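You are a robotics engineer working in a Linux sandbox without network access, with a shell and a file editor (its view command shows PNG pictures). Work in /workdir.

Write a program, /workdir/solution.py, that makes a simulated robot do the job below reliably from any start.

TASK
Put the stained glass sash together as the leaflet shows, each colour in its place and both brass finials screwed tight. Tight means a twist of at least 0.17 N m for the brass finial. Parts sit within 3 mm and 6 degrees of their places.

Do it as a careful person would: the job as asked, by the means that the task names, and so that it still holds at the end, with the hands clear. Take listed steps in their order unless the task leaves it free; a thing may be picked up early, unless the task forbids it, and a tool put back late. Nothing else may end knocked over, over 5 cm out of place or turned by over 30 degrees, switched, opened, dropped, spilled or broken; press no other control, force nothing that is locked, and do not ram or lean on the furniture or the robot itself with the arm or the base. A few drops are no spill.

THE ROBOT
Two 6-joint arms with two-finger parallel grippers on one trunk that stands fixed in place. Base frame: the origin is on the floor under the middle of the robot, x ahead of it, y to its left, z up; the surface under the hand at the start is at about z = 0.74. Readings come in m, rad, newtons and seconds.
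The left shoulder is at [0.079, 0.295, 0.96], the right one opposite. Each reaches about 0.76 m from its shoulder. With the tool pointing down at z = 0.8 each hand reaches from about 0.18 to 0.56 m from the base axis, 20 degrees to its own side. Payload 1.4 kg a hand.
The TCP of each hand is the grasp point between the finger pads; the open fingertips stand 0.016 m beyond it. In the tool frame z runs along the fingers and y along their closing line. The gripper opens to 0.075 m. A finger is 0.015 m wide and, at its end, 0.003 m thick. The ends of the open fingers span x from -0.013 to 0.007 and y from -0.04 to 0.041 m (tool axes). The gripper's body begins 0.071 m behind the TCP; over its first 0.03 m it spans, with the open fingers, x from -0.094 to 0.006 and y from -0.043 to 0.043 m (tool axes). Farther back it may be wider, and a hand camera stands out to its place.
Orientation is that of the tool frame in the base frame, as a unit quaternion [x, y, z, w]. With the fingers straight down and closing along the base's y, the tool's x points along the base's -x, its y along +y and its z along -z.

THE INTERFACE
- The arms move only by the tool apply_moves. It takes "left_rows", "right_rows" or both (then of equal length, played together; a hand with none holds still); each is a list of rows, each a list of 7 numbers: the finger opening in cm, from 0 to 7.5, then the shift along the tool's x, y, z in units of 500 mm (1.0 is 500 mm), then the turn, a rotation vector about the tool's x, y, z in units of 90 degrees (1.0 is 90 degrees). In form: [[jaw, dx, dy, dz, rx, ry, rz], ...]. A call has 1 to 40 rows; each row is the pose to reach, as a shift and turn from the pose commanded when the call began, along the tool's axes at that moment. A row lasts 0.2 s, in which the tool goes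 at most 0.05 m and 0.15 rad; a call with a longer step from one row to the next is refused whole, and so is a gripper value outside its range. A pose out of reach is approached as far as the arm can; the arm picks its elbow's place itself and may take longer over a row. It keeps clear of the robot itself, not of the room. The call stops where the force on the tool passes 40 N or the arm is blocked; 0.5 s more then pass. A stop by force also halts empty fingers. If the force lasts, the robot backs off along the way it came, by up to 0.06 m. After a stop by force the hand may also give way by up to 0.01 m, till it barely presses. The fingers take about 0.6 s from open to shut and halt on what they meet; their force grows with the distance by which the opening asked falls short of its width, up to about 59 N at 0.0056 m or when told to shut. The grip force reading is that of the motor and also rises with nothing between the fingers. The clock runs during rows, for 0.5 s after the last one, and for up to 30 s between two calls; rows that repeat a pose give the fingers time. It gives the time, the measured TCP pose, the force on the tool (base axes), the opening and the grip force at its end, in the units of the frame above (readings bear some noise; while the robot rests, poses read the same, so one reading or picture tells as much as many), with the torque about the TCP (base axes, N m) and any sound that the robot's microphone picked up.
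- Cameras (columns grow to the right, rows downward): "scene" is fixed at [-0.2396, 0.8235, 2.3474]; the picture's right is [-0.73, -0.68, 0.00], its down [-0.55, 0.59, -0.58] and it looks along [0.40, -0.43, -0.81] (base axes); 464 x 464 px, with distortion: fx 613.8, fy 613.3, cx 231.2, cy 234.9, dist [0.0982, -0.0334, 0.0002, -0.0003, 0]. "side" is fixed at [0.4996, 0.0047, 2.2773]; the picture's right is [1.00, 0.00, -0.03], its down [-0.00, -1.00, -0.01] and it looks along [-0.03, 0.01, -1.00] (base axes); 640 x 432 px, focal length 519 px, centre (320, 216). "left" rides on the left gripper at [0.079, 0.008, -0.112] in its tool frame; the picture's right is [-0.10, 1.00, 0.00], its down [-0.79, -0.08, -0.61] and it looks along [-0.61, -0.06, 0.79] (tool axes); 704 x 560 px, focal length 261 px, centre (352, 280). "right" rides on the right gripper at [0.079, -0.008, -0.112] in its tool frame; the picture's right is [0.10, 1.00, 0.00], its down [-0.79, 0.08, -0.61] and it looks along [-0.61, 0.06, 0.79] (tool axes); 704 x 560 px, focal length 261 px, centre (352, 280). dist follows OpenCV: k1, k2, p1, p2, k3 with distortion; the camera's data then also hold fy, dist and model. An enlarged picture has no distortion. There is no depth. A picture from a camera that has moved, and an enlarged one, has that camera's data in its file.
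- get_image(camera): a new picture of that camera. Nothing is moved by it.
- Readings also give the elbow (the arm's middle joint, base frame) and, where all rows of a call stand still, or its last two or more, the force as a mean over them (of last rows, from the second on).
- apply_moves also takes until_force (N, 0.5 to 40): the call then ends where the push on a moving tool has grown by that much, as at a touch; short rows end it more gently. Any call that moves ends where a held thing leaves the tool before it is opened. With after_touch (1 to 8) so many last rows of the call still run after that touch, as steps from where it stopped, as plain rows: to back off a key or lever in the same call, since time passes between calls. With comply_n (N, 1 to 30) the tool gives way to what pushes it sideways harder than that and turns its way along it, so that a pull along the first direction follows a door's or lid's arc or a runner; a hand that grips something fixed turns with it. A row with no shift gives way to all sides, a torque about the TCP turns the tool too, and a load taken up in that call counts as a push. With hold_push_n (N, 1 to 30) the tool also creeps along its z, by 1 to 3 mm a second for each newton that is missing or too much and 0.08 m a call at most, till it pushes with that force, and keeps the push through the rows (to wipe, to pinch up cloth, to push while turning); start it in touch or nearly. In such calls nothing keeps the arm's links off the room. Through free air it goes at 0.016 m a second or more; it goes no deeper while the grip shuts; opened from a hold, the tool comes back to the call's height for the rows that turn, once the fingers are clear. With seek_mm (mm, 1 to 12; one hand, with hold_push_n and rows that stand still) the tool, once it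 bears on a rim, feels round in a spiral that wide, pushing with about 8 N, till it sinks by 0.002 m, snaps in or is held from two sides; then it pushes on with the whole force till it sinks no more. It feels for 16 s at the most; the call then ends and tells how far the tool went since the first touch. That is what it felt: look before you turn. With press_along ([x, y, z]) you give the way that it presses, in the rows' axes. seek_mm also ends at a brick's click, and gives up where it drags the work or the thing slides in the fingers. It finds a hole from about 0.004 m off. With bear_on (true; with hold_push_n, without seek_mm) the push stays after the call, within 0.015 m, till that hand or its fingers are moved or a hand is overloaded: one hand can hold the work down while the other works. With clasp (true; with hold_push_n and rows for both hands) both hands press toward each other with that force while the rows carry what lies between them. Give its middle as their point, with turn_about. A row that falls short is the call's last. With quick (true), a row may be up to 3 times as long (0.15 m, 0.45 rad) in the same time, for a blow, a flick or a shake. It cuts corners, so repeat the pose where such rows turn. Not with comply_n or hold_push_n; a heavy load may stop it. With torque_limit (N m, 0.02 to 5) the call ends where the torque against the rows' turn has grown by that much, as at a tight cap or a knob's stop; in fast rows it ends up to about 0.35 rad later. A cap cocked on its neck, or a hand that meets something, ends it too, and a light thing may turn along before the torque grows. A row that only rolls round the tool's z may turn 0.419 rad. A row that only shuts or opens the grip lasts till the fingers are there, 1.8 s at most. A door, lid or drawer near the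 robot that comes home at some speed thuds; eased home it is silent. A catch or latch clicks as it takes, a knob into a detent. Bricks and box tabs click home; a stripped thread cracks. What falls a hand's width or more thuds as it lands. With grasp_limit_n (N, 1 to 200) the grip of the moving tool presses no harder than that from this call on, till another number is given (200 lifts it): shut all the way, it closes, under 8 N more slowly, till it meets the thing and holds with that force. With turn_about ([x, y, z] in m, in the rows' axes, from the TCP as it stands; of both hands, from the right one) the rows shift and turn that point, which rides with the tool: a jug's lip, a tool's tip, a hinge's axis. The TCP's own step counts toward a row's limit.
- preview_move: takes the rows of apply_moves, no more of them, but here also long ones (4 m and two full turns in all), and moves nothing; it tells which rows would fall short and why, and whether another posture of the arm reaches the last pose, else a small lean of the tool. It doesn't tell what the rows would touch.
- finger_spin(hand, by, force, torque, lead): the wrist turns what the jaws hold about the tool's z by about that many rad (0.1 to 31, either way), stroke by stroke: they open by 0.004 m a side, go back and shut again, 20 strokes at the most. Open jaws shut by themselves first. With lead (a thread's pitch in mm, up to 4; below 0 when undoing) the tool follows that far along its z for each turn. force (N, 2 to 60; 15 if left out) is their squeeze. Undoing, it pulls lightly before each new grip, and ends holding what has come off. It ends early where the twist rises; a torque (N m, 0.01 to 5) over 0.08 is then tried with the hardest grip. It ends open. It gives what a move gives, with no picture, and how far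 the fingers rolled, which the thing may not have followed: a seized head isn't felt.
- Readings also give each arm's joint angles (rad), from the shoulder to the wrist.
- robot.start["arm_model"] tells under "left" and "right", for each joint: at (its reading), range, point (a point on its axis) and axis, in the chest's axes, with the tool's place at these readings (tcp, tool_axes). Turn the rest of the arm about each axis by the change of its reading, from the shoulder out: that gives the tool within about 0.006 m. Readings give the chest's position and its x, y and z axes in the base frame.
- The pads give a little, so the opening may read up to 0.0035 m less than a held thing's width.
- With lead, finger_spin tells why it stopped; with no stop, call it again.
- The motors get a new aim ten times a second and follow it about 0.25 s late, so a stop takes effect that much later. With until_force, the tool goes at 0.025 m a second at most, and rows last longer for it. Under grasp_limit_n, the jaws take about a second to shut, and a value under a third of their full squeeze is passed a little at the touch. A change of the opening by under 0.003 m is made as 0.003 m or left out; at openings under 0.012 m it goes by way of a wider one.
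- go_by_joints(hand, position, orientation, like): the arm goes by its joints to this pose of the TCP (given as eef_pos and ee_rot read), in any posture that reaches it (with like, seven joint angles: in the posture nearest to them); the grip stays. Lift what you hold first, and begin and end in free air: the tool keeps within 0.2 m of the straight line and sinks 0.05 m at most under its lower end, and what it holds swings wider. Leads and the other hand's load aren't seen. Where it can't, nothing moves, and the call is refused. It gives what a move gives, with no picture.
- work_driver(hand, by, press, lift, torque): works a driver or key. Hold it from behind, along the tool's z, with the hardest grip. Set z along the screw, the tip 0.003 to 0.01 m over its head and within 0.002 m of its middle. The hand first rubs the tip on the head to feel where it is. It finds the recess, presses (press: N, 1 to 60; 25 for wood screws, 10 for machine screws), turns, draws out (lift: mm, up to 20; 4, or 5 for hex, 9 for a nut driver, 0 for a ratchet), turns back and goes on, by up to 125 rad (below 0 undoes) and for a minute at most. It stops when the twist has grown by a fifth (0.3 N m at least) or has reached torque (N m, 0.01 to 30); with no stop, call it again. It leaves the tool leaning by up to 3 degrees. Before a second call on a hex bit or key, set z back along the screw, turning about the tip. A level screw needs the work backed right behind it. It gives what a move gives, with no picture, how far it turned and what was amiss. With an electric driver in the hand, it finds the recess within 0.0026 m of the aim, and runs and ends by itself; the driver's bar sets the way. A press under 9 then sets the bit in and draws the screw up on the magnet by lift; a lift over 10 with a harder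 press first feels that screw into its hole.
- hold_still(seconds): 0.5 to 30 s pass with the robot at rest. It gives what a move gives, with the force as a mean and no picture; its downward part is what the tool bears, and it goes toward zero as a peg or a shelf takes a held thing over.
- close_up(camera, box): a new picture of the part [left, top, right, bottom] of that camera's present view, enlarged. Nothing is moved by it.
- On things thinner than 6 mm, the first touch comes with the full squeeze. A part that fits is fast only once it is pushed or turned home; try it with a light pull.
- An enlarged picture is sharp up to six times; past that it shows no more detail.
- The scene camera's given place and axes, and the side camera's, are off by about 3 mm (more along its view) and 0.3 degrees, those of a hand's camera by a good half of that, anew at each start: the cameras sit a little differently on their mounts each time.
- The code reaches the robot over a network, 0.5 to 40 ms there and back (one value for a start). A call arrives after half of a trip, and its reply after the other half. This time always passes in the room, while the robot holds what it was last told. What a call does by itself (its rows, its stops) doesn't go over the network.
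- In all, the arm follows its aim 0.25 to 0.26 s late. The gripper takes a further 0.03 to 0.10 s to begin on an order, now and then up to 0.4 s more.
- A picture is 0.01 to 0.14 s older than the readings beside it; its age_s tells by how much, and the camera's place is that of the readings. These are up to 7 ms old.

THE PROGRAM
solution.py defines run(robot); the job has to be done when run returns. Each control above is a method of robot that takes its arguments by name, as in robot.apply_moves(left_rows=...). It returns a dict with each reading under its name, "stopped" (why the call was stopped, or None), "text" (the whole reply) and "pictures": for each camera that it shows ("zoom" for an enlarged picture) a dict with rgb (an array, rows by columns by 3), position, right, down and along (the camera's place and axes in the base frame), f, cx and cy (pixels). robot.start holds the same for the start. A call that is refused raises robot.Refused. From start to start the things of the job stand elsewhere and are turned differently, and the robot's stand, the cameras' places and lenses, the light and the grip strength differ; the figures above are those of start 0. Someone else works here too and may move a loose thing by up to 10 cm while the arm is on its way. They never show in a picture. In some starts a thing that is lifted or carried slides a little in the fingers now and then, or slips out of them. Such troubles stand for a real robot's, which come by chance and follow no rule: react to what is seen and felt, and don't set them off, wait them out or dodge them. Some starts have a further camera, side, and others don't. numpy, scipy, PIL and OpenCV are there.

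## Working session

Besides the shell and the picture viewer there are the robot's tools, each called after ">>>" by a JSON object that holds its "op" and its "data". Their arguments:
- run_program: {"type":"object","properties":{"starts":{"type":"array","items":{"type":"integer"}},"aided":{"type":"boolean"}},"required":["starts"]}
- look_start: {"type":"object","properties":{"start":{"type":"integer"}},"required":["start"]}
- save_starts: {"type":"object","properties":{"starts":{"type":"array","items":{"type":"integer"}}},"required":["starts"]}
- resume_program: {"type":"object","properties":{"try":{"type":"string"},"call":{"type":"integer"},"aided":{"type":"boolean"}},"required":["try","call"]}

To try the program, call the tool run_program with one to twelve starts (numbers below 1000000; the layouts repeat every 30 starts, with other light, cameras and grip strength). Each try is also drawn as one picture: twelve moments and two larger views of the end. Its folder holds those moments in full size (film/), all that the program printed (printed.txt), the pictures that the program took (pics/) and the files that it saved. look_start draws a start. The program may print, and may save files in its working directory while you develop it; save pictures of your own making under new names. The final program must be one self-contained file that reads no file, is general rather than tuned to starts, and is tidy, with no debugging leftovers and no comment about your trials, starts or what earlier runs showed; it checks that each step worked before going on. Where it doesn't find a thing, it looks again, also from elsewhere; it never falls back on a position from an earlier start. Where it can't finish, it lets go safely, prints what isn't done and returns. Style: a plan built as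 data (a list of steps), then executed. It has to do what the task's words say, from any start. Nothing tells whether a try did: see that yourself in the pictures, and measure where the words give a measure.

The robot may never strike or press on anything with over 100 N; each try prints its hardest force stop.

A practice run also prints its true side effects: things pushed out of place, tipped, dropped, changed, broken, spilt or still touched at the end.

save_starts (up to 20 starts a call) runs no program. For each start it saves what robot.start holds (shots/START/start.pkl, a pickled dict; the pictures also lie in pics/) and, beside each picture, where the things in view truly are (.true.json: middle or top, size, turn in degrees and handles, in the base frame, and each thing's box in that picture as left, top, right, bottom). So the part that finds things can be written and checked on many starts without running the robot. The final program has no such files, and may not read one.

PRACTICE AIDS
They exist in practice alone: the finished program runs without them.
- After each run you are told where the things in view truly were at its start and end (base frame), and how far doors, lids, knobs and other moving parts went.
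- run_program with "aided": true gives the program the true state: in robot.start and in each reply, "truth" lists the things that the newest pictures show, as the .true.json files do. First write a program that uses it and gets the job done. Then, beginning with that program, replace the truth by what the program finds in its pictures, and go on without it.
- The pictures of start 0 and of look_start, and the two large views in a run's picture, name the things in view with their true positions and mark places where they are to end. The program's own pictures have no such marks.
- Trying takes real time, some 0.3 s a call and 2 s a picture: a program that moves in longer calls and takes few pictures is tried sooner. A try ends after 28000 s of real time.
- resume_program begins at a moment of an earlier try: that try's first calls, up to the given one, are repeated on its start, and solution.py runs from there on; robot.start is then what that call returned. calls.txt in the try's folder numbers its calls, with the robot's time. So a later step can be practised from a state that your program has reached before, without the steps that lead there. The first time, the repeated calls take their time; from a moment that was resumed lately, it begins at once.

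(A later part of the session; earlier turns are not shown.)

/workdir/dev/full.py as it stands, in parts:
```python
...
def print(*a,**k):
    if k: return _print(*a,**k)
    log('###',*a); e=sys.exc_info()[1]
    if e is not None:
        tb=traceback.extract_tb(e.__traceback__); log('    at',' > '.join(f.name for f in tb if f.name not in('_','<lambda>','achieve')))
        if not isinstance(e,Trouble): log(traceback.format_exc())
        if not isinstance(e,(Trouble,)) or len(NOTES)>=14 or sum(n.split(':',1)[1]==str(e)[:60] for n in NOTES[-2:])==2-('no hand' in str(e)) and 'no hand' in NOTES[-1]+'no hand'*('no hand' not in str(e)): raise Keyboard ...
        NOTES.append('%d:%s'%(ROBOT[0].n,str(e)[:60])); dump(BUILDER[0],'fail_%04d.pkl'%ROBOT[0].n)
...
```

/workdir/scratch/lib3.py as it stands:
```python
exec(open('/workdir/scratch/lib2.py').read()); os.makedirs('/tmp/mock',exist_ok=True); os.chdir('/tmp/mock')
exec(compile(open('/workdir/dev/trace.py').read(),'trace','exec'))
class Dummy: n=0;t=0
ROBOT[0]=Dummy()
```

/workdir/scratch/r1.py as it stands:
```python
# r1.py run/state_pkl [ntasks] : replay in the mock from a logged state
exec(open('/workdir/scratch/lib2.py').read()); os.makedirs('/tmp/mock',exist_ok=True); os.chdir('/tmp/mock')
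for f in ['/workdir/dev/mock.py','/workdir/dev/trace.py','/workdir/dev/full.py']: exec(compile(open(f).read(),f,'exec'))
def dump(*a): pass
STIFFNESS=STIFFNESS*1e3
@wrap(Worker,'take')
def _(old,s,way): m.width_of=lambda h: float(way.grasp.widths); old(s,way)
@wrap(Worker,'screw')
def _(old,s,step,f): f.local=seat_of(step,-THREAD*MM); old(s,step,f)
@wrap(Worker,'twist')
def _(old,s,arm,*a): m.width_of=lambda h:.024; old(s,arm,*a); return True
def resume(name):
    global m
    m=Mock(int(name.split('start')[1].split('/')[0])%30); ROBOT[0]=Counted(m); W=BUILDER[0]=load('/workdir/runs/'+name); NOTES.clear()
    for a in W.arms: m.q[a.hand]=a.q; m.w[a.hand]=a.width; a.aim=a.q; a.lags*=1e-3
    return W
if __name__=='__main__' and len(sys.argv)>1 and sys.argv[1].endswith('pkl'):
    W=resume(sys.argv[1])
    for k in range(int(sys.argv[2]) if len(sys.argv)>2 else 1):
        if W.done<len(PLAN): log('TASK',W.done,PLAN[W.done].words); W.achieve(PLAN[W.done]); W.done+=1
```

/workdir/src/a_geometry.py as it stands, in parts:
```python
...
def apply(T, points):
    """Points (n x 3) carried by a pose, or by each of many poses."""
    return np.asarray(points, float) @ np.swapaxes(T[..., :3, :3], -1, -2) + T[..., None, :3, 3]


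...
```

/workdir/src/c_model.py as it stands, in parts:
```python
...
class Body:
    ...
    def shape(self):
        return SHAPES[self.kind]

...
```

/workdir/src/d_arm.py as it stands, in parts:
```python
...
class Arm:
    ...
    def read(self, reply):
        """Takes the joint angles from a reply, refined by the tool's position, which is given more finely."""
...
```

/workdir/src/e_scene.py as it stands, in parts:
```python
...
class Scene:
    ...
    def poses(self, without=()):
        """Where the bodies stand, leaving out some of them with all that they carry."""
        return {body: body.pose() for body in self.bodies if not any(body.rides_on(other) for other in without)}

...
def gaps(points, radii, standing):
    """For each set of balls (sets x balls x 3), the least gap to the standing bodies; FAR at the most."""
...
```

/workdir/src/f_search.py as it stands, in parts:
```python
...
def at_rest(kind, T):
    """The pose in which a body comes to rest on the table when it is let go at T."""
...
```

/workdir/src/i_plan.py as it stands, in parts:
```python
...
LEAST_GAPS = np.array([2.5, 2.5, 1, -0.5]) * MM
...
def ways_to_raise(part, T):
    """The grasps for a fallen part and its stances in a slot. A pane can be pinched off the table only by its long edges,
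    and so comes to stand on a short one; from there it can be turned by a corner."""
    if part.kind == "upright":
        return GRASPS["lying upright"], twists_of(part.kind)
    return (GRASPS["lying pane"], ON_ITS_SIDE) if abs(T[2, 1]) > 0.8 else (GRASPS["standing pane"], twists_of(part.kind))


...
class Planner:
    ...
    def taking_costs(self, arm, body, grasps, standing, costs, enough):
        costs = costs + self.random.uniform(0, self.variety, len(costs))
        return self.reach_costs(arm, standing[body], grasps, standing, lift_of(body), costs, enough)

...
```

```bash
cd /workdir; export OMP_NUM_THREADS=1; ls runs/036_start{263,273,287,347,271}/fail_*; ls scratch/*.py | tr '\n' ' '; cat src/b_shapes.py | sed -n 75,175p
```

```text
runs/036_start263/fail_0141.pkl
runs/036_start263/fail_0352.pkl
runs/036_start263/fail_0365.pkl
runs/036_start271/fail_0203.pkl
runs/036_start271/fail_0282.pkl
runs/036_start273/fail_0136.pkl
runs/036_start273/fail_0304.pkl
runs/036_start273/fail_0340.pkl
runs/036_start273/fail_0366.pkl
runs/036_start273/fail_0392.pkl
runs/036_start287/fail_0217.pkl
runs/036_start287/fail_0246.pkl
runs/036_start347/fail_0064.pkl
runs/036_start347/fail_0127.pkl
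runs/036_start347/fail_0296.pkl
runs/036_start347/fail_0316.pkl
runs/036_start347/fail_0338.pkl
scratch/a3.py scratch/a4.py scratch/a5.py scratch/c1.py scratch/c2.py scratch/c3.py scratch/c4.py scratch/c5.py scratch/c6.py scratch/c7.py scratch/c8.py scratch/c9.py scratch/cov.py scratch/crop.py scratch/crops.py scratch/d1.py scratch/d2.py scratch/d5.py scratch/d6.py scratch/e_scene_prm.py scratch/f1.py scratch/f2.py scratch/f3.py scratch/fg.py scratch/fin.py scratch/fin2.py scratch/fin3.py scratch/fin4.py scratch/fin5.py scratch/fs.py scratch/g1.py scratch/g2.py scratch/h1.py scratch/h2.py scratch/hyp.py scratch/hyp2.py scratch/hyp3.py scratch/lags.py scratch/leaf.py scratch/lib.py scratch/lib2.py scratch/lib3.py scratch/lib4.py scratch/lib5.py scratch/m1.py scratch/m2.py scratch/mo.py scratch/mont.py scratch/mv.py scratch/n1.py scratch/n2.py scratch/n3.py scratch/n4.py scratch/n5.py scratch/p1.py scratch/p2.py scratch/p3.py scratch/p4.py scratch/p5.py scratch/p6.py scratch/p7.py scratch/p8.py scratch/prof.py scratch/pv.py scratch/q1.py scratch/q2.py scratch/q3.py scratch/q4.py scratch/q5.py scratch/r1.py scratch/reloc.py scratch/s1.py scratch/s2.py scratch/s3.py scratch/st.py scratch/sub.py scratch/sum.py scratch/sum2.py scratch/t1.py scratch/t2.py scratch/t3.py scratch/t4.py scratch/tw.py     def is_crease(self, points, tangents, normals):
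        """Tells the true edges from those that lie inside the part, or flat in one of its faces."""
        across = np.cross(tangents, normals)
        inside = sum(self.distance(points + 0.2 * MM * (np.cos(a) * normals + np.sin(a) * across)) < 0
                     for a in (np.arange(32) + 0.5) * np.pi / 16)
        return (inside != 16) & (inside < 29)


def bounding_box(points):
    return grid(*zip(points.min(axis=0), points.max(axis=0)))


def span(width, middle=0.0):
    return middle - width / 2, middle + width / 2


def lathe(profile, x=0.0, sides=16):
    return np.array([[x + r * np.cos(a), r * np.sin(a), z] for r, z in profile for a in np.arange(sides) * 2 * np.pi / sides])


def prism(xs, section):
    return np.array([[x, y, z] for x in xs for y, z in section])


def slab(length, width, height, radius):
    """A board with rounded edges."""
    ball = lathe([(radius * np.cos(a), radius * np.sin(a)) for a in np.arange(-90, 91, 30) * DEG], sides=8)
    return np.vstack([ball + c for c in grid(span(length - 2 * radius), span(width - 2 * radius), (radius, height - radius))])


def cheeks(xs, foot, top):
    """The two walls of a groove for the glass, with its wider mouth at the top."""
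    return [prism(xs, [(s * 2.5, foot), (s * 12, foot), (s * 12, top), (s * 4.5, top), (s * 2.5, top - 3.3)]) for s in (-1, 1)]


def make_shapes():
    frame = [slab(326, 70, 8, 3.5), grid(span(306), span(40), (8, RAIL_TOP))]
    upright = [grid(span(10), span(16), (0, 17)), grid(span(10), span(24), (17, 154)),
               lathe([(4.3, 154), (4.3, 159), (1.6, 164)])]
    cross_bar = [grid(span(65.7), span(6.7), (3.3, 10.7)), grid(span(76), span(4), span(7.2, 7))]
    rack = [slab(90, 170, 6, 2.9)]
    for s in (-1, 1):
        frame += [grid((s * 126.1, s * 148), span(24), (RAIL_TOP, STILE_TOP)), *cheeks((s * 121.1, s * 126.1), RAIL_TOP, STILE_TOP)]
        upright += cheeks((s * 5, s * 10), 17, 154)
        cross_bar.append(prism(span(65.7), [(s * y, z) for y, z in ((10, 0), (10, 14), (4.7, 14), (3.35, 10.7), (3.35, 3.3), (4.7, 0))]))
        rack += [grid(span(89.6), span(7.1, k * RACK_PITCH + s * 6.35), (6, 19.5)) for k in (-1, 0, 1)]
    studs = [lathe([(3, STILE_TOP), (3, STUD_TOP - 1), (2, STUD_TOP)], s * STUD_X, 12) for s in (-1, 1)]
    mortises = [grid(span(10.4, s * MORTISE_X), span(16.5), [RAIL_TOP])[[0, 2, 3, 1]] for s in (-1, 1)]
    sockets = [grid(span(11), span(17, s * 35), [22.7])[[0, 2, 3, 1]] for s in (-1, 1)]
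    bores = [lathe([(r, 20)], s * x) for s in (-1, 1) for r, x in ((3.5, STUD_X), (4.5, MORTISE_X))]
    finial = [lathe([(12.5, 0), (12.5, 14.4)], sides=24), lathe([(12.4, 14.4), (9.7, 20.8), (3.75, 25.6)], sides=24),
              lathe([(3.75, 25.6), (1, 32)], sides=12)]
    leaflet = [prism(span(420), [(0, 0), (3, 0), (148, 274), (151, 274)]), grid(span(420), (0, 200), (0, 2))]
    return {"frame": Shape(WOOD, frame, studs, mortises), "upright": Shape(WOOD, upright), "cross bar": Shape(WOOD, cross_bar),
            "head rail": Shape(WOOD, [grid(span(306), span(30), (0, 20))], holes=bores),
            "finial": Shape(BRASS, finial, holes=[lathe([(4.2, 0)])[::-1]], doubt=0.2), "rack": Shape(WOOD, rack, spacing=3),
            "block": Shape(WOOD, [slab(60, 130, 6, 2.9), grid(span(60), span(130), (6, 22.7))], holes=sockets, doubt=0.2, spacing=3),
            "leaflet": Shape(PAPER, leaflet, spacing=20),
            **{name + " pane": Shape(glass, [grid(span(76), span(4), (0, 64))]) for name, glass in GLASS.items()}}


SHAPES = make_shapes()

# The robot as balls (x, y, z, radius). A finger is a wedge: straight on the camera's side, slanted on the other.
FINGER_Z = [-58, -51, -46, -37, -21, 0, 16]
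FINGER_BACK, FINGER_THICKNESS, FINGER_FRONT = [-97, -97, -80, -60, -40, -19, -5], [38, 36, 32, 26, 18, 10, 3], 8
OPEN_FINGER_OUTLINE = np.array([[-30, 38.4, -11], [-5, 37.6, 16.3], [7, 37.3, 12.7], [7, 39.4, 12.7], [7, 44.35, -13.7], [7, 49.1, -25]]) * MM


def finger_balls():
    balls = []
    for z in (14.5, 11, 7, 2, -4, -12, -21, -31, -42):
        radius, back = np.interp(z, FINGER_Z, FINGER_THICKNESS) / 2, np.interp(z, FINGER_Z, FINGER_BACK)
        xs = np.linspace(back + 1.3 * radius, FINGER_FRONT - radius, int((FINGER_FRONT - back) / radius / 1.3))
        balls += [[x, radius, z, radius] for x in xs]
    for z in np.arange(10, -52, -5):
        balls += [[np.interp(z, FINGER_Z, FINGER_BACK) + 2, 1.5, z, 1.5], [FINGER_FRONT - 1.5, 1.5, z, 1.5]]
    return np.array(balls + [[x, y, -58, 9] for x in np.linspace(-92, 0, 7) for y in (9, 29)]) * MM


FINGER_BALLS = finger_balls()
HAND_BALLS = np.vstack([grid(np.linspace(-88, -3, 5), (-31, -10, 10, 31), [-75], [16]), grid([-44], [0], (-110, -140), [36]),
                        [[-80, 0, -100, 20]]]) * MM
CAMERA_BALLS = np.vstack([grid(np.arange(-5, 70, 14), [0], [-122], [9]), [[88, 0, -122, 23]]]) * MM
ARM_BALLS = {1: grid([0], [0], np.linspace(53, 264, 5), [50]) * MM,
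             2: np.vstack([[-30, 0, 0, 45], grid([-60], [0], np.linspace(30, 245, 7), [38])]) * MM,
             3: np.array([[0, 0, 37, 40], [0, 0, 74, 40], [-45, 0, 40, 30], [-70, 0, 72, 45], [-76, 0, 98, 27]]) * MM}
SHUT_HAND = np.vstack([FINGER_BALLS, FINGER_BALLS * [1, -1, 1, 1], HAND_BALLS, CAMERA_BALLS])
SPREAD = np.outer(np.sign(SHUT_HAND[:, 1]) * (np.arange(len(SHUT_HAND)) < 2 * len(FINGER_BALLS)), [0, 0.5, 0, 0])
COARSE = np.flatnonzero((SHUT_HAND[:, 3] > 8 * MM) | (SHUT_HAND[:, 2] > 0.012))


def hand_balls(opening):
    """The balls of a hand in the tool's axes, for one opening or for many."""
    return SHUT_HAND + np.multiply.outer(opening, SPREAD)


def arm_balls(links):
    """The centres and radii of the balls that make up an arm without its hand."""
    centres = [apply(links[..., k, :, :], balls[:, :3]) for k, balls in ARM_BALLS.items()]
    return np.concatenate(centres, axis=-2), np.concatenate([balls[:, 3] for balls in ARM_BALLS.values()])
```

```bash
cd /workdir; export OMP_NUM_THREADS=1; cat scratch/pv.py | head -40; cat scratch/lib2.py; cat dev/drop.py; cat dev/full.py
```

```text
exec(open('/workdir/scratch/lib3.py').read())
plan_view([(f,load('/workdir/'+('scratch/' if f[:3]=='st/' else 'runs/')+f).scene.poses()) for f in sys.argv[1:]],'/workdir/scratch/a.png')
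import glob
for f in sorted(glob.glob('/workdir/src/[a-y]_*.py'))+['/workdir/dev/devlib.py']: exec(compile(open(f).read(),f,'exec'))
class Stub:
    def __init__(s,n): s.start=pickle.load(open(f'/workdir/shots/{n}/start.pkl','rb'))
def things(n): return [t for f in glob.glob(f'/workdir/shots/{n}/pics/*.true.json') for t in json.load(open(f))['things']]
# test only: lets parts fall on their way, to practise the recovery
NODROP={0.2693:10,0.2946:7}
@wrap(Worker,'insert')
def _(old,s,fitting):
    global UPTO
    if not hasattr(s,'todrop'):
        key=s.robot.start['left_eef_pos'][0]; s.rg=np.random.default_rng(int(abs(s.robot.start['pictures']['left']['position'][0])*1e7)+1)
        s.todrop=[STEPS[i] for i in [(s.rg.integers(2),2+s.rg.integers(3)),(2,3+s.rg.integers(2)),(2+s.rg.integers(3),5)][s.rg.integers(3)]]
        UPTO=3+max(STEPS.index(x) for x in s.todrop)
        if key in NODROP: s.todrop=[]; UPTO=NODROP[key]
    if fitting.step in s.todrop:
        s.todrop.remove(fitting.step); arm=fitting.arm; path=find_path(s.scene,arm,arm.solve(fitting.tool(fitting.entry+.022),margin=.5)); f=s.rg.uniform(.04,.25)
        run=np.cumsum(np.linalg.norm(np.diff(arm.links(np.vstack([arm.q,path]))[:,6,:3,3],axis=0),axis=1))
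        arm.follow(path[:1+min(np.sum(run<f),int(.8*len(path)))],TRAVEL_PACE); log('DROP',fitting.part,'after %.2f'%f,fitting.part.centre()*1000); arm.grip(arm.width+.02); raise Stopped('dropped '+fitting.part.kind)
    return old(s,fitting)
RESUME=None; UPTO=99
_print=print; NOTES=[]
def print(*a,**k):
    if k: return _print(*a,**k)
    log('###',*a); e=sys.exc_info()[1]
    if e is not None:
        tb=traceback.extract_tb(e.__traceback__); log('    at',' > '.join(f.name for f in tb if f.name not in('_','<lambda>','achieve')))
        if not isinstance(e,Trouble): log(traceback.format_exc())
        if not isinstance(e,(Trouble,)) or len(NOTES)>=14 or sum(n.split(':',1)[1]==str(e)[:60] for n in NOTES[-2:])==2-('no hand' in str(e)) and 'no hand' in NOTES[-1]+'no hand'*('no hand' not in str(e)): raise KeyboardInterrupt
        NOTES.append('%d:%s'%(ROBOT[0].n,str(e)[:60])); dump(BUILDER[0],'fail_%04d.pkl'%ROBOT[0].n)
BUILDER=[None]
def run(robot):
    ROBOT[0]=robot=Counted(robot)
    if RESUME: W=load(RESUME); robot.n=int(RESUME[-8:-4])
    else: W=Builder(robot); W.done=0
    BUILDER[0]=W
    try:
        while W.done<min(UPTO,len(PLAN)):
            dump(W,'state_%04d.pkl'%robot.n); log('TASK',W.done,PLAN[W.done].words)
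            if not W.achieve(PLAN[W.done]): W.give_up(); break
            W.done+=1
        dump(W,'state_%04d.pkl'%robot.n)
    except (Exception,KeyboardInterrupt) as e: log(traceback.format_exc()); NOTES.append(repr(e.__context__ or e)[:80])
    log('END',W.done,STATS,'cpu',time.process_time()); _print('done',W.done,'of',len(PLAN),'troubles',len(NOTES),NOTES[-1:])
```

```bash
cd /workdir; export OMP_NUM_THREADS=1; python scratch/pv.py 036_start263/fail_0365.pkl 036_start273/fail_0392.pkl 036_start287/fail_0246.pkl 036_start347/fail_0338.pkl 036_start271/fail_0282.pkl 2>&1 | tail -5; cat > scratch/u1.py <<'E'
exec(open('/workdir/scratch/r1.py').read().split("if __name__")[0])
for f in ['036_start263/fail_0365.pkl','036_start273/fail_0392.pkl','036_start287/fail_0246.pkl','036_start347/fail_0338.pkl','036_start271/fail_0282.pkl']:
    W=resume(f); now=W.scene.poses()
    for b in W.scene.bodies:
        if 'pane' in b.kind and not b.carrier:
            T=now[b]; P=W.planner
            print(f,b.kind,(1000*apply(T,[b.shape.centre])[0]).round(),T[2,:3].round(2),'gap',{o.kind:round(1000*gaps(apply(T,b.shape.skin)[None],0,{o:now[o]})[0]) for o in now if o is not b and gaps(apply(T,b.shape.skin)[None],0,{o:now[o]})[0]<.029})
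            g=ways_to_raise(b,T)[0]
            for gap in LEAST_GAPS[[0,-1]]:
                P.least_gap=gap
                print('   ',gap,[np.isfinite(P.taking_costs(a,b,g,now,g.costs,200)).sum() for a in W.arms],'alone',[np.isfinite(P.taking_costs(a,b,g,{b:at_rest(b.kind,T)},g.costs,200)).sum() for a in W.arms],len(g.costs))
E
python scratch/u1.py 2>&1 | tail -30
```

```text
[0 0s w0] ### 036_start263/fail_0365.pkl red pane [ 414. -194.  741.] [0. 1. 0.] gap {'rack': 22, 'frame': 11}
[0 0s w0] ###     0.0025 [np.int64(0), np.int64(0)] alone [np.int64(13), np.int64(42)] 102
[0 0s w0] ###     -0.0005 [np.int64(0), np.int64(0)] alone [np.int64(13), np.int64(45)] 102
[0 0s w0] ### 036_start273/fail_0392.pkl red pane [ 441. -223.  745.] [-0.01  0.99  0.11] gap {'rack': -1}
[0 0s w0] ###     0.0025 [np.int64(0), np.int64(0)] alone [np.int64(7), np.int64(89)] 102
[0 0s w0] ###     -0.0005 [np.int64(0), np.int64(0)] alone [np.int64(7), np.int64(95)] 102
[0 0s w0] ### 036_start287/fail_0246.pkl red pane [ 445. -204.  745.] [-0.    0.99  0.11] gap {'rack': 0}
[0 0s w0] ###     0.0025 [np.int64(0), np.int64(0)] alone [np.int64(12), np.int64(71)] 102
[0 0s w0] ###     -0.0005 [np.int64(3), np.int64(29)] alone [np.int64(12), np.int64(77)] 102
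[0 0s w0] ### 036_start347/fail_0338.pkl red pane [ 469. -268.  744.] [-0.02  0.99  0.1 ] gap {'rack': -1}
[0 0s w0] ###     0.0025 [np.int64(0), np.int64(0)] alone [np.int64(2), np.int64(81)] 102
[0 0s w0] ###     -0.0005 [np.int64(0), np.int64(8)] alone [np.int64(2), np.int64(87)] 102
[0 0s w0] ### 036_start271/fail_0282.pkl blue pane [367. 278. 742.] [-0.  1.  0.] gap {'rack': -2, 'green pane': 25, 'yellow pane': 2}
[0 0s w0] ###     0.0025 [np.int64(0), np.int64(0)] alone [np.int64(86), np.int64(7)] 102
[0 0s w0] ###     -0.0005 [np.int64(0), np.int64(0)] alone [np.int64(92), np.int64(7)] 102
```

View /workdir/scratch/a.png

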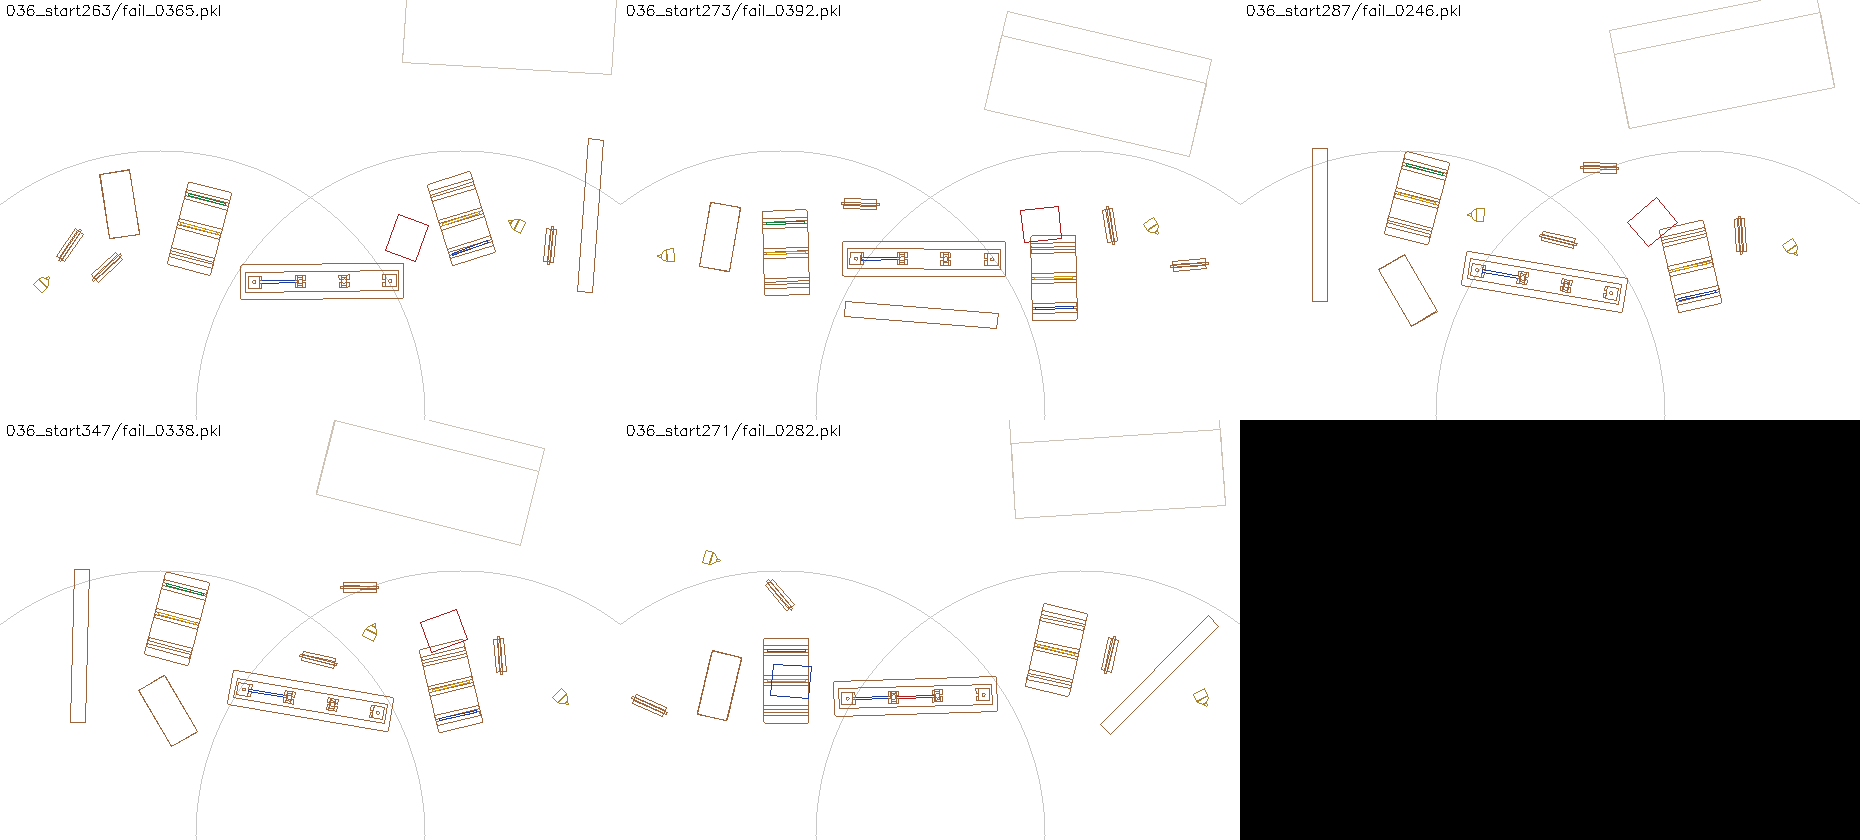

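```bash
cd /workdir; diff -r bak_src_1500 src | head -150; cat src/h_hands.py
```

```text
diff -r bak_src_1500/g_grasps.py src/g_grasps.py
34,42d33
< def presses(kind, rest):
<     """Ways to bear with shut fingers on the middle of a lying part, in order to drag it."""
<     box = apply(rest, SHAPES[kind].box) / MM
<     top, stances = np.r_[box[:, :2].mean(axis=0), box[:, 2].max()], [*grid((0, 25, 50), [0]), *grid([0], (-66, -55, -40, 40, 55, 66))]
<     ways = joined(*[grasp_family(0, [top + (4 + tilt / 10 + abs(lean) / 25) * Z], [tilt], range(0, 360, 20), [lean], axes=rest)
<                     for tilt, lean in stances])
<     return ways._replace(openings=ways.widths, rough=~ways.rough)
< 
< 
diff -r bak_src_1500/i_plan.py src/i_plan.py
56,60c56
<     return grasp.widths < (0.025 if body.kind in LEVEL_LOADS else 1 * MM)
< 
< 
< def stays_level(body, grasp):
<     return body.kind in LEVEL_LOADS or slides(body, grasp)
---
>     return body.kind in LEVEL_LOADS and grasp.widths < 0.025
237c233
<                 if not stays_level(body, way.grasp) or self.level_path(way.arm, body, way.grasp, standing, way.goal) is not None:
---
>                 if body.kind not in LEVEL_LOADS or self.level_path(way.arm, body, way.grasp, standing, way.goal) is not None:
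244a241
>         """Poses on the table that keep clear of everything in each of these worlds; the handier ones first."""
246,249c243
<         return self.handy(body, (shift(spots) @ turn(Z, self.random.uniform(0, 2 * np.pi, (4, len(spots))))).reshape(-1, 4, 4) @ rest, worlds)
< 
<     def handy(self, body, goals, worlds):
<         """Those poses on the table that keep clear of everything in each of these worlds; the handier ones first."""
---
>         goals = (shift(spots) @ turn(Z, self.random.uniform(0, 2 * np.pi, (4, len(spots))))).reshape(-1, 4, 4) @ rest
308,319d301
<     def dragging(self, part, now):
<         """A way to drag a part that no hand can take to where one can."""
<         def taken_from(T):
<             return min(self.taking_costs(arm, part, grasps, {**now, part: T}, grasps.costs, 2).min() for arm in self.scene.arms)
< 
<         grasps = ways_to_raise(part, now[part])[0] if part.kind in SHELVES else GRASPS[part.kind]
<         if part.kind == "finial" or np.isfinite(taken_from(now[part])):
<             return None
<         goals = self.handy(part, shift(grid(*[np.arange(-0.075, 0.08, 0.015)] * 2, [0])) @ now[part], [now])
<         return self.carrying(part, now, goals, lambda goal: taken_from(at_rest(part.kind, goal)),
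<                              presses(part.kind, rest_of(part.kind, now[part])), enough=3)
< 
400c382
<         till its neighbours have made room, and dragged if that doesn't help."""
---
>         till its neighbours have made room."""
414c396
<                 return move or self.next_move(site, jobs, now, targets, reserved, given_up) or self.dragging(part, now)
---
>                 return move or self.next_move(site, jobs, now, targets, reserved, given_up)
diff -r bak_src_1500/k_work.py src/k_work.py
7c7
< EMPTY, STROKE_OPENING, DRAG_PRESS = 1.2 * MM, 36 * MM, 5
---
> EMPTY, STROKE_OPENING = 1.2 * MM, 36 * MM
105c105
<         if not -3 * MM < arm.width - grasp.widths < 3 * MM + 8 * MM * grasp.rough or arm.width < EMPTY < grasp.widths:
---
>         if not -3 * MM < arm.width - grasp.widths < 3 * MM + 8 * MM * grasp.rough or arm.width < EMPTY:
112,114c112
<         if not grasp.widths:
<             arm.burden = [(5, LINKS[5] + FINGERTIP, -DRAG_PRESS / 9.81)]
<         elif not slides(body, grasp):
---
>         if not slides(body, grasp):
144,145c142
<         arm, body, grasp = way.arm, way.body, way.grasp
<         level = stays_level(body, grasp)
---
>         arm, body, grasp, level = way.arm, way.body, way.grasp, way.body.kind in LEVEL_LOADS


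# ---------------------------------------------------------------------------------------------------------------------
# Looking and moving about.

REST = np.array([-0.6, -0.1, 1.3, 1.45, np.pi / 2, 0])
TRAVEL_PACE = 0.042


class Lost(Trouble):
    def __init__(self, body):
        super().__init__(f"the {body} isn't where it was")
        self.body = body


def corners(*bodies):
    return np.vstack([apply(body.pose(), body.shape.box) for body in bodies])


def in_sight(scene, view, points):
    """Whether most of these points lie in a view, with nothing known before them."""
    rays = points - view.camera.pose()[:3, 3]
    return np.mean(view.shows(*view.project(points)) & (scene.cast(view.camera, rays)[0] > 0.9)) > 0.75


def share_in_sight(eye, points, balls, standing):
    """The share of the points that neither the balls nor, from some way off, the standing bodies hide from the eye."""
    rays = points - eye - 0.05 * unit(points - eye)
    hits = [body.shape.rough.hits(apply(inverse(T), [eye])[0], rays @ T[:3, :3]) for body, T in standing.items()]
    return np.mean(np.min([ball_hits(eye, points - eye, balls), *hits], axis=0) > 1)


def unsettle(body, mm):
    """Allows that a body has shifted by about so many mm: between the fingers, with its holder, or on the table."""
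    if isinstance(body.carrier, Arm):
        body.loosen(doubt([mm, 0.1 * mm, mm], [0.2 * mm, 1.2 * mm, 0.2 * mm]), inverse(body.relative()))
    elif body.carrier:
        body.loosen(doubt([0.3, 0.2, 0.1], 0.2) * max(1, mm))
        unsettle(body.carrier, mm)
    else:
        body.jog(mm, min(mm * 0.05 / body.shape.radius, 30))


def other_poses(body):
    """How else a body may be where it was, each way with its doubt: slid down in the fingers, stuck higher up in its holder,
    or, if it is a lying finial, resting another way."""
    local, radius, centre = body.relative(), body.shape.radius, shift(body.shape.centre)
    if isinstance(body.carrier, Arm):
        down = unit(body.carrier.pose()[2, :3] * [-1, 0, -1])
        return [(shift(slip * down) @ local, doubt(0.3, 0.3)) for slip in np.arange(6 * MM, min(0.045, 0.6 * radius), 6 * MM)]
    if body.carrier:
        slants = centre @ turn(Y, np.array([0, -20, 20][:3 if body.kind == "cross bar" else 1]) * DEG) @ inverse(centre)
        return [(shift(rise * Z) @ local @ slant, doubt([0.7, 0.3, 4], [0.7, 0.3 / radius, 0.5]))
                for rise in np.arange(8, 41, 8) * MM for slant in slants]
    if body.kind == "finial" and local[2, 2] < 0.5:
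        flat = local @ inverse(rest_of("finial", local))
        return [(T, doubt(0, 0)) for rest in RESTS["finial"][:2] for T in flat @ turn(Z, [0, np.pi]) @ rest if not np.allclose(T, local, atol=0.05)]
    return []


def bore_evidence(scene, view, finial):
    """End on, a finial's outline is the same either way round. Where its base should show: from -1 to 1, whether the bore does."""
    T, eye = finial.pose(), view.camera.pose()[:3, 3]
    rings = apply(T, lathe([(r, 0) for r in (2.5, 3.5, 5, 7)], sides=24) * MM)
    if unit(T[:3, 3] - eye) @ T[:3, 2] < 0.5 or not in_sight(scene, view, rings):
        return 0.0
    bore, chamfer, base, beyond = np.log(at_points(view, view.rgb[..., 0], rings, 0) + 15.0).reshape(4, -1)
    step = np.median(np.maximum(np.abs(bore - base), np.abs(chamfer - base)))
    return np.clip(step / (np.median(np.abs(beyond - base)) + 0.03) / 2 - 2, -1, 1)


class Hands:
    def __init__(self, robot):
        self.robot, self.scene = robot, Scene(robot)
        self.arms = self.scene.arms

    def picture(self, camera, points=None, border=0.02):
        """A view from a camera, enlarged to the points and a border round them."""
        whole = camera.whole
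        corner, size = np.zeros(2), whole.size
        if points is not None:
            pixels, depths = whole.project(points)
            reach = border * whole.f / max(depths.min(), 0.05)
            low, high = np.clip([pixels.min(axis=0) - reach, pixels.max(axis=0) + reach], 0, whole.size)
            size = whole.size * np.clip(np.max((high - low) / whole.size), 1 / 6, 1)
            corner = np.clip((low + high - size) / 2, 0, whole.size - size)
        if size[0] > 0.8 * whole.size[0]:
            reply, name = self.robot.get_image(camera=camera.kind), camera.kind
        else:
            reply, name = self.robot.close_up(camera=camera.kind, box=np.r_[corner, corner + size].astype(int).tolist()), "zoom"
        return View(reply["pictures"][name], camera)

    def locate(self, bodies, arms, spots=None, leeway=0.7, needed=1.0, hidden=False):
        """Looks at bodies, or at spots of them, and corrects the model. They are expected to have shifted by a leeway (mm);
        failing that, farther, or the cameras aren't quite where they seem, or the first body has taken another pose.
        That one has to be seen, unless it may be hidden; the others may always lie out of sight."""
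        scene, first = self.scene, bodies[0]
        views = [self.picture(arm.camera, spot) for arm in arms for spot in spots or [corners(*bodies)]]
        before, tried, ambiguous = scene.save(), [], first.kind == "finial" and not first.carrier
        for mm, astray, other in [(leeway, [], ()), (4, [], ()), (leeway, arms, ()), (11, [], ()), *[(4, [], way) for way in other_poses(first)]]:
            if other:
                first.put(first.carrier, *other)
            for body in bodies:
                unsettle(body, mm)
            for arm in astray:
                arm.mistrust()
            supports = fit(scene, views, scene.bodies)
            shares = [certainty(supports, body) if body in supports or body is first and (tried or not hidden) else 2.1 for body in bodies]
            merit = np.mean(shares) + 2 * np.mean(list(supports.values()) or [0]) - 0.1 * min(len(tried), 3) - 0.2 * bool(astray)
            if ambiguous:
                evidence = sum(bore_evidence(scene, view, first) for view in views)
                merit, shares[0] = merit + 1.5 * evidence, shares[0] * (evidence > -0.7)
            tried.append((merit - 9 * (min(shares) < needed), shares, scene.save()))
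            scene.restore(before)
            if min(shares) > 2 and np.median(list(supports.values()) or [1]) > SEEN_WELL and not ambiguous:
                break
        _, shares, after = max(tried, key=lambda result: result[0])
        if min(shares) < needed:
            raise Lost(bodies[np.argmin(shares)])
        scene.restore(after)

    def travel(self, arm, goal, alone=False):
        """Goes to a posture through free air; the other arm makes way if it has to."""
        other = arm.other
        if np.isnan(goal).any():
            raise Trouble(f"the {arm} can't reach that far")
        if np.abs(goal - arm.q).max() < 0.02:
            return
        if arm.astray or np.abs(arm.lags.mean(axis=0)).max() > 0.004 and not self.scene.held(arm):
            arm.resume()
        way = np.linspace(arm.q, goal, 8)[1:]
        if not alone and arm_gaps(arm, way, other.balls()).min() < ARMS_APART + 0.045 and not self.scene.held(other):
            try:
                self.travel(other, REST, alone=True)
            except NoWay:
                self.travel(arm, REST, alone=True)
                self.travel(other, REST, alone=True)
        arm.follow(find_path(self.scene, arm, goal), TRAVEL_PACE)

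    def withdraw(self, arm, way):
        """Backs an open hand off in a straight line till nothing is between its fingers."""
        tools = shift(np.arange(0.02, 0.15, 0.01)[:, None] * way) @ arm.pose()
        q = arm.solve(tools, margin=0.4)
        reached = ~np.isnan(q).any(axis=1)
        if reached.any():
            clear = hand_gaps(arm, q[reached], 0, self.scene.poses()) > 0.015
            arm.glide(tools[reached][clear.argmax() if clear.any() else -1])

    def watch(self, arm, points, busy=(), along=None, farthest=0.42):
        """Brings a hand's camera to where it sees the points, best along a line, clear of the other arm's busy postures."""
        scene, other, target = self.scene, arm.other, points.mean(axis=0)
        heading, dip, distance, roll, aside = grid(np.arange(0, 360, 15) * DEG, np.array([15, 30, 45, 60, 80]) * DEG,
                                                   (0.25, 0.3, 0.35, farthest), (-0.9, -0.45, 0, 0.45, 0.9), (0, 15 * DEG)).T
        eyes = shift(target) @ turn(Z, heading) @ turn(Y, np.pi / 2 + dip) @ shift(-distance[:, None] * Z)
        q = arm.solve(eyes @ turn(Z, roll) @ turn(Y, aside) @ shift(-arm.camera.local[:3, 3]), margin=1.5)
        q = np.vstack([q[~np.isnan(q).any(axis=1)], arm.q])
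        cameras = arm.links(q)[:, 6] @ arm.camera.local
        sights = apply(inverse(cameras), [target])[:, 0]
        costs = 3 * np.linalg.norm(sights, axis=1) + 0.15 * np.linalg.norm(q - arm.q, axis=1) + 0.2 * np.any(q != arm.q, axis=1)
        costs[(unit(sights) @ unit(np.array([0, -0.45, 1])) < 0.93) | (sights[:, 2] < 0.17)] = np.inf
        if along is not None:
            costs += 2 * (1 - (unit(target - cameras[:, :3, 3]) @ along) ** 2)
        hiding, standing, barred = other.balls(), scene.poses(), 0
        balls = np.vstack([hiding, *[other.balls(posture) for posture in busy if not np.isnan(posture).any()]])
        screens = {body: T for body, T in standing.items() if np.linalg.norm(body.centre() - target) > body.shape.radius}
        for k in np.argsort(costs)[:np.isfinite(costs).sum()]:
            if (arm_gaps(arm, q[k][None], balls)[0] > ARMS_APART + 0.005 and share_in_sight(cameras[k, :3, 3], points, hiding, screens) > 0.7
                    and hand_gaps(arm, q[k][None], arm.width, standing)[0] > 0.02):
                with contextlib.suppress(NoWay):
                    self.travel(arm, q[k], alone=True)
                    return [arm]
                barred += 1
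                if barred > 2:
                    break
        return []

    def watch_any(self, body):
        """Brings the cameras of the free hands to where they see a body."""
        return [eye for arm in self.arms if not self.scene.held(arm) for eye in self.watch(arm, corners(body), farthest=0.5)]
```

```bash
cd /workdir; cat src/d_arm.py | sed -n 60,223p
```

```text
        return self.hand + " hand"

    def read(self, reply):
        """Takes the joint angles from a reply, refined by the tool's position, which is given more finely."""
        q = np.delete(reply[self.hand + "_joint angles"], 2)
        links = chain(self.hand, q)
        J = (adjoint(shift(-links[6, :3, 3])) @ joint_twists(self.hand, links))[:3]
        q += J.T @ np.linalg.solve(J @ J.T + 0.02 * np.eye(3), reply[self.hand + "_eef_pos"] - links[6, :3, 3])
        keep = np.exp(-np.linalg.norm(q - self.q) / 0.4)
        self.filter.fade(self.drift, keep, (1 - keep ** 2) * np.diag(DRIFT_DOUBT ** 2))
        self.slack = np.clip(self.slack + (q - self.q) / np.maximum(PLAY, 1e-6), -1, 1)
        self.q, self.width, self.reply = q, reply[self.hand + "_grip_width"], reply

    def call(self, control, **arguments):
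        """Calls a control of the robot and reads both arms, as the idle one creeps, too."""
        try:
            reply = getattr(self.robot, control)(**arguments)
        except self.robot.Refused as refusal:
            raise Trouble(f"a move of the {self} was refused: {refusal}") from refusal
        self.read(reply)
        self.other.read(reply)
        return reply

    def errors(self):
        """The joints' offsets, sag and play, and the twists of the whole arm and of the tool."""
        *errors, tool = np.split(self.coupling @ (USUAL_ERRORS + self.filter.mean[self.places]), 5)
        return *errors, tool + self.filter.mean[self.drift]

    def deflection(self, q):
        """What has to be added to read joint angles. It grows steeply as the elbow gets straight."""
        (offset, sag, play, whole, _), links = self.errors(), chain(self.hand, q)
        taken_up = np.linalg.solve(joint_twists(self.hand, links), np.broadcast_to(whole, q.shape)[..., None])[..., 0]
        return offset + sag * gravity_load(self.hand, links, ARM_MASSES + self.burden) - play * self.slack + taken_up

    def links(self, q):
        links = chain(self.hand, q + self.deflection(q))
        links[..., 6, :, :] = links[..., 6, :, :] @ as_pose(self.errors()[-1])
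        return links

    def present(self):
        """The true poses of the links as the arm stands."""
        key = self.q.tobytes() + self.filter.mean[self.places.start:self.drift.stop].tobytes()
        if key not in self.remembered:
            self.remembered = {key: self.links(self.q)}
        return self.remembered[key]

    def pose(self):
        return self.present()[6]

    def jacobian(self):
        """It is taken at the read angles, so that a second look from the same place seems to tell nothing new."""
        J, twists = np.zeros((6, len(self.filter.mean))), error_twists(self.hand, self.q, self.slack, ARM_MASSES + self.burden)
        J[:, self.places], J[:, self.drift] = twists @ self.coupling, twists[:, -6:]
        return J

    def mistrust(self):
        """Allows that the arm's errors are somewhat other than learnt so far."""
        self.filter.fade(self.places, 1, np.diag(np.square(0.25 * ARM_DOUBT)))
        self.filter.fade(self.drift, 1, np.diag(np.square(3 * DRIFT_DOUBT)))

    def solve(self, T, margin=1.0):
        """The read joint angles at which the tool truly is at T; NaN where the arm can't get there."""
        (offset, _, _, whole, tool), wanted = self.errors(), T.reshape(-1, 4, 4)
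        q, aims, rest = np.full((len(wanted), 6), np.nan), wanted, np.arange(len(wanted))
        for _ in range(5):
            guess = joints_for(self.hand, inverse(as_pose(whole)) @ aims @ inverse(as_pose(tool))) - offset
            near = np.all((guess > JOINT_LOW - 0.03) & (guess < JOINT_HIGH + 0.03), axis=1)
            rest, guess, reached = rest[near], guess[near], self.links(guess[near])[:, 6]
            done = np.linalg.norm((reached - wanted[rest]) * [0.1, 0.1, 0.1, 1], axis=(1, 2)) < 0.3 * MM
            q[rest[done]] = guess[done]
            rest, aims = rest[~done], (wanted[rest] @ inverse(reached) @ aims[near])[~done]
            if not len(rest):
                break
        inside = np.all((q > JOINT_LOW + margin * JOINT_MARGIN) & (q < JOINT_HIGH - margin * JOINT_MARGIN), axis=1)
        return np.where(inside[:, None], q, np.nan).reshape(T.shape[:-2] + (6,))

    def balls(self, q=None, which=COARSE):
        """The balls that make up the arm as it stands, or in another posture."""
        hand, links = hand_balls(self.width)[which], self.present() if q is None else self.links(q)
        return np.vstack([np.column_stack([apply(links[6], hand[:, :3]), hand[:, 3]]), np.column_stack(arm_balls(links))])

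    def send(self, aims, **options):
        """Moves the aim through these joint angles, a row for each."""
        starts = np.vstack([self.aim, aims[:-1]])
        counts = np.ceil(strides(self.hand, np.vstack([self.aim, aims])) / (0.14 if options.get("quick") else 0.047)).astype(int)
        aims = np.vstack([np.linspace(start, aim, count + 1)[1:] for start, aim, count in zip(starts, aims, counts)])
        for part in np.array_split(aims, (len(aims) + 39) // 40):
            steps = inverse(chain(self.hand, self.aim)[6]) @ chain(self.hand, part)[:, 6]
            rows = [[100 * self.jaw, *(as_twist(step) / np.repeat([0.5, np.pi / 2], 3)).tolist()] for step in steps]
            self.call("apply_moves", **{self.hand + "_rows": rows}, **options)
            self.aim = part[-1]
            if self.reply["stopped"] or "out of reach" in self.reply["text"]:
                self.aim, self.astray = self.q, True
                raise Stopped(f"the {self} was stopped: {self.reply['stopped'] or 'out of reach'}")

    def resume(self):
        """After a stop or many steps the aim isn't known exactly; a move by the joints, in free air, sets it anew."""
        T, aim = chain(self.hand, self.q)[6], self.q
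        with contextlib.suppress(Trouble):
            self.call("go_by_joints", hand=self.hand, position=T[:3, 3].tolist(), like=np.insert(self.q, 2, 0).tolist(),
                      orientation=Rotation.from_matrix(T[:3, :3]).as_quat().tolist())
            self.aim, self.lags, self.astray = aim, self.lags - self.lags.mean(axis=0), False

    def follow(self, path, pace, learn=True, **options):
        """Goes along a path of joint angles from where the arm is, by about pace a row at the most. It goes slower where
        the deflection changes much, as that follows only slowly."""
        path = np.vstack([self.q, path])
        changes = np.abs(np.diff(self.deflection(path), axis=0)).max(axis=1)
        effort = np.r_[0, np.cumsum(np.maximum(strides(self.hand, path) / pace, changes / ERROR_PACE))]
        count = int(np.ceil(effort[-1])) + 2 * (effort[-1] > 2)
        speeds = np.minimum(1, np.minimum(np.arange(count) + 1, count - np.arange(count)) / 2.5)
        stations = np.column_stack([np.interp(np.cumsum(speeds) / speeds.sum() * effort[-1], effort, joint) for joint in path.T])
        droop = gravity_load(self.hand, chain(self.hand, stations), self.burden) / STIFFNESS
        start, lag, aims = self.q, self.aim - self.q + droop[0], stations - droop
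        for aim, step in zip(aims, np.diff(stations, axis=0, prepend=[start])):
            lag = np.clip(lag + 8 * step, *self.lags)
            aim += lag
        self.send(np.clip(aims, JOINT_LOW + 0.005, JOINT_HIGH - 0.005), **options)
        if learn:
            way = stations[-1] - stations[max(0, count - 4)] if count > 3 else stations[-1] - start
            asked = np.array([way < -SMALLEST_STEP, way > SMALLEST_STEP])
            lags = self.lags + asked * 0.4 * np.clip(self.aim - self.q + droop[-1] - self.lags, -FRICTION, FRICTION)
            lags = np.clip(lags, -MOST_LAG, MOST_LAG)
            self.lags = lags.mean(axis=0) + np.outer([-1, 1], np.maximum((lags[1] - lags[0]) / 2, 0.5 * FRICTION))

    def trace(self, tools, pace, learn=True, **options):
        """Goes through poses of the tool."""
        path = self.solve(tools, margin=0.2)
        if np.isnan(path[-1]).any():
            raise Trouble(f"the {self} can't reach that far")
        self.follow(path[~np.isnan(path).any(axis=1)], pace, learn, **options)

    def glide(self, T, pace=0.012, learn=True):
        """Goes in a straight line."""
        self.trace(between(self.pose(), T, 12), pace, learn)

    def steer(self, T, point=(0, 0, 0), yaw_weight=0.04, pace=0.004, learn=True):
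        """Takes a short step to T. Joints that would have too little to do stay; the others keep the point over its place."""
        here, there = apply(self.pose(), [point])[0], apply(T, [point])[0]
        weights = np.array([1, 1, 0.15, 0.04, 0.04, yaw_weight])
        error = weights * np.r_[there - here, as_twist(T @ inverse(self.pose()))[3:]]
        twists = np.array([as_twist(moved) / 1e-4 for moved in self.links(self.q + 1e-4 * np.eye(6))[:, 6] @ inverse(self.pose())])
        J = weights[:, None] * (adjoint(shift(-here)) @ twists.T)
        free = np.ones(6, bool)
        for _ in range(3):
            step = np.linalg.solve((J * free).T @ (J * free) + 1e-5 * np.eye(6), (J * free).T @ error)
            free &= (np.abs(step) > SMALLEST_STEP) & (self.q + step > JOINT_LOW + FRICTION) & (self.q + step < JOINT_HIGH - FRICTION)
        if free.any():
            self.follow([self.q + free * (step + PLAY * (np.sign(step) - self.slack))], pace, learn)

    def press(self, force, point):
        """Pushes with a force at a point of the tool, for a moment, and lets the tool go where it is pushed."""
        at = apply(self.pose(), [point])[0]
        torques = (adjoint(shift(-at)) @ joint_twists(self.hand, self.present()))[:3].T @ force
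        rest = self.q - gravity_load(self.hand, self.present(), self.burden) / STIFFNESS + self.lags.mean(axis=0)
        self.send(rest + np.outer([0.5, 1, 1], torques / STIFFNESS))

    def miss(self, T, point=(0, 0, 0)):
        """The way that a point of the tool still has to go."""
        return apply(T, [point])[0] - apply(self.pose(), [point])[0]

    def grip(self, opening, force=200):
        self.jaw = min(opening, OPEN)
        self.send(self.aim[None], grasp_limit_n=force)
```

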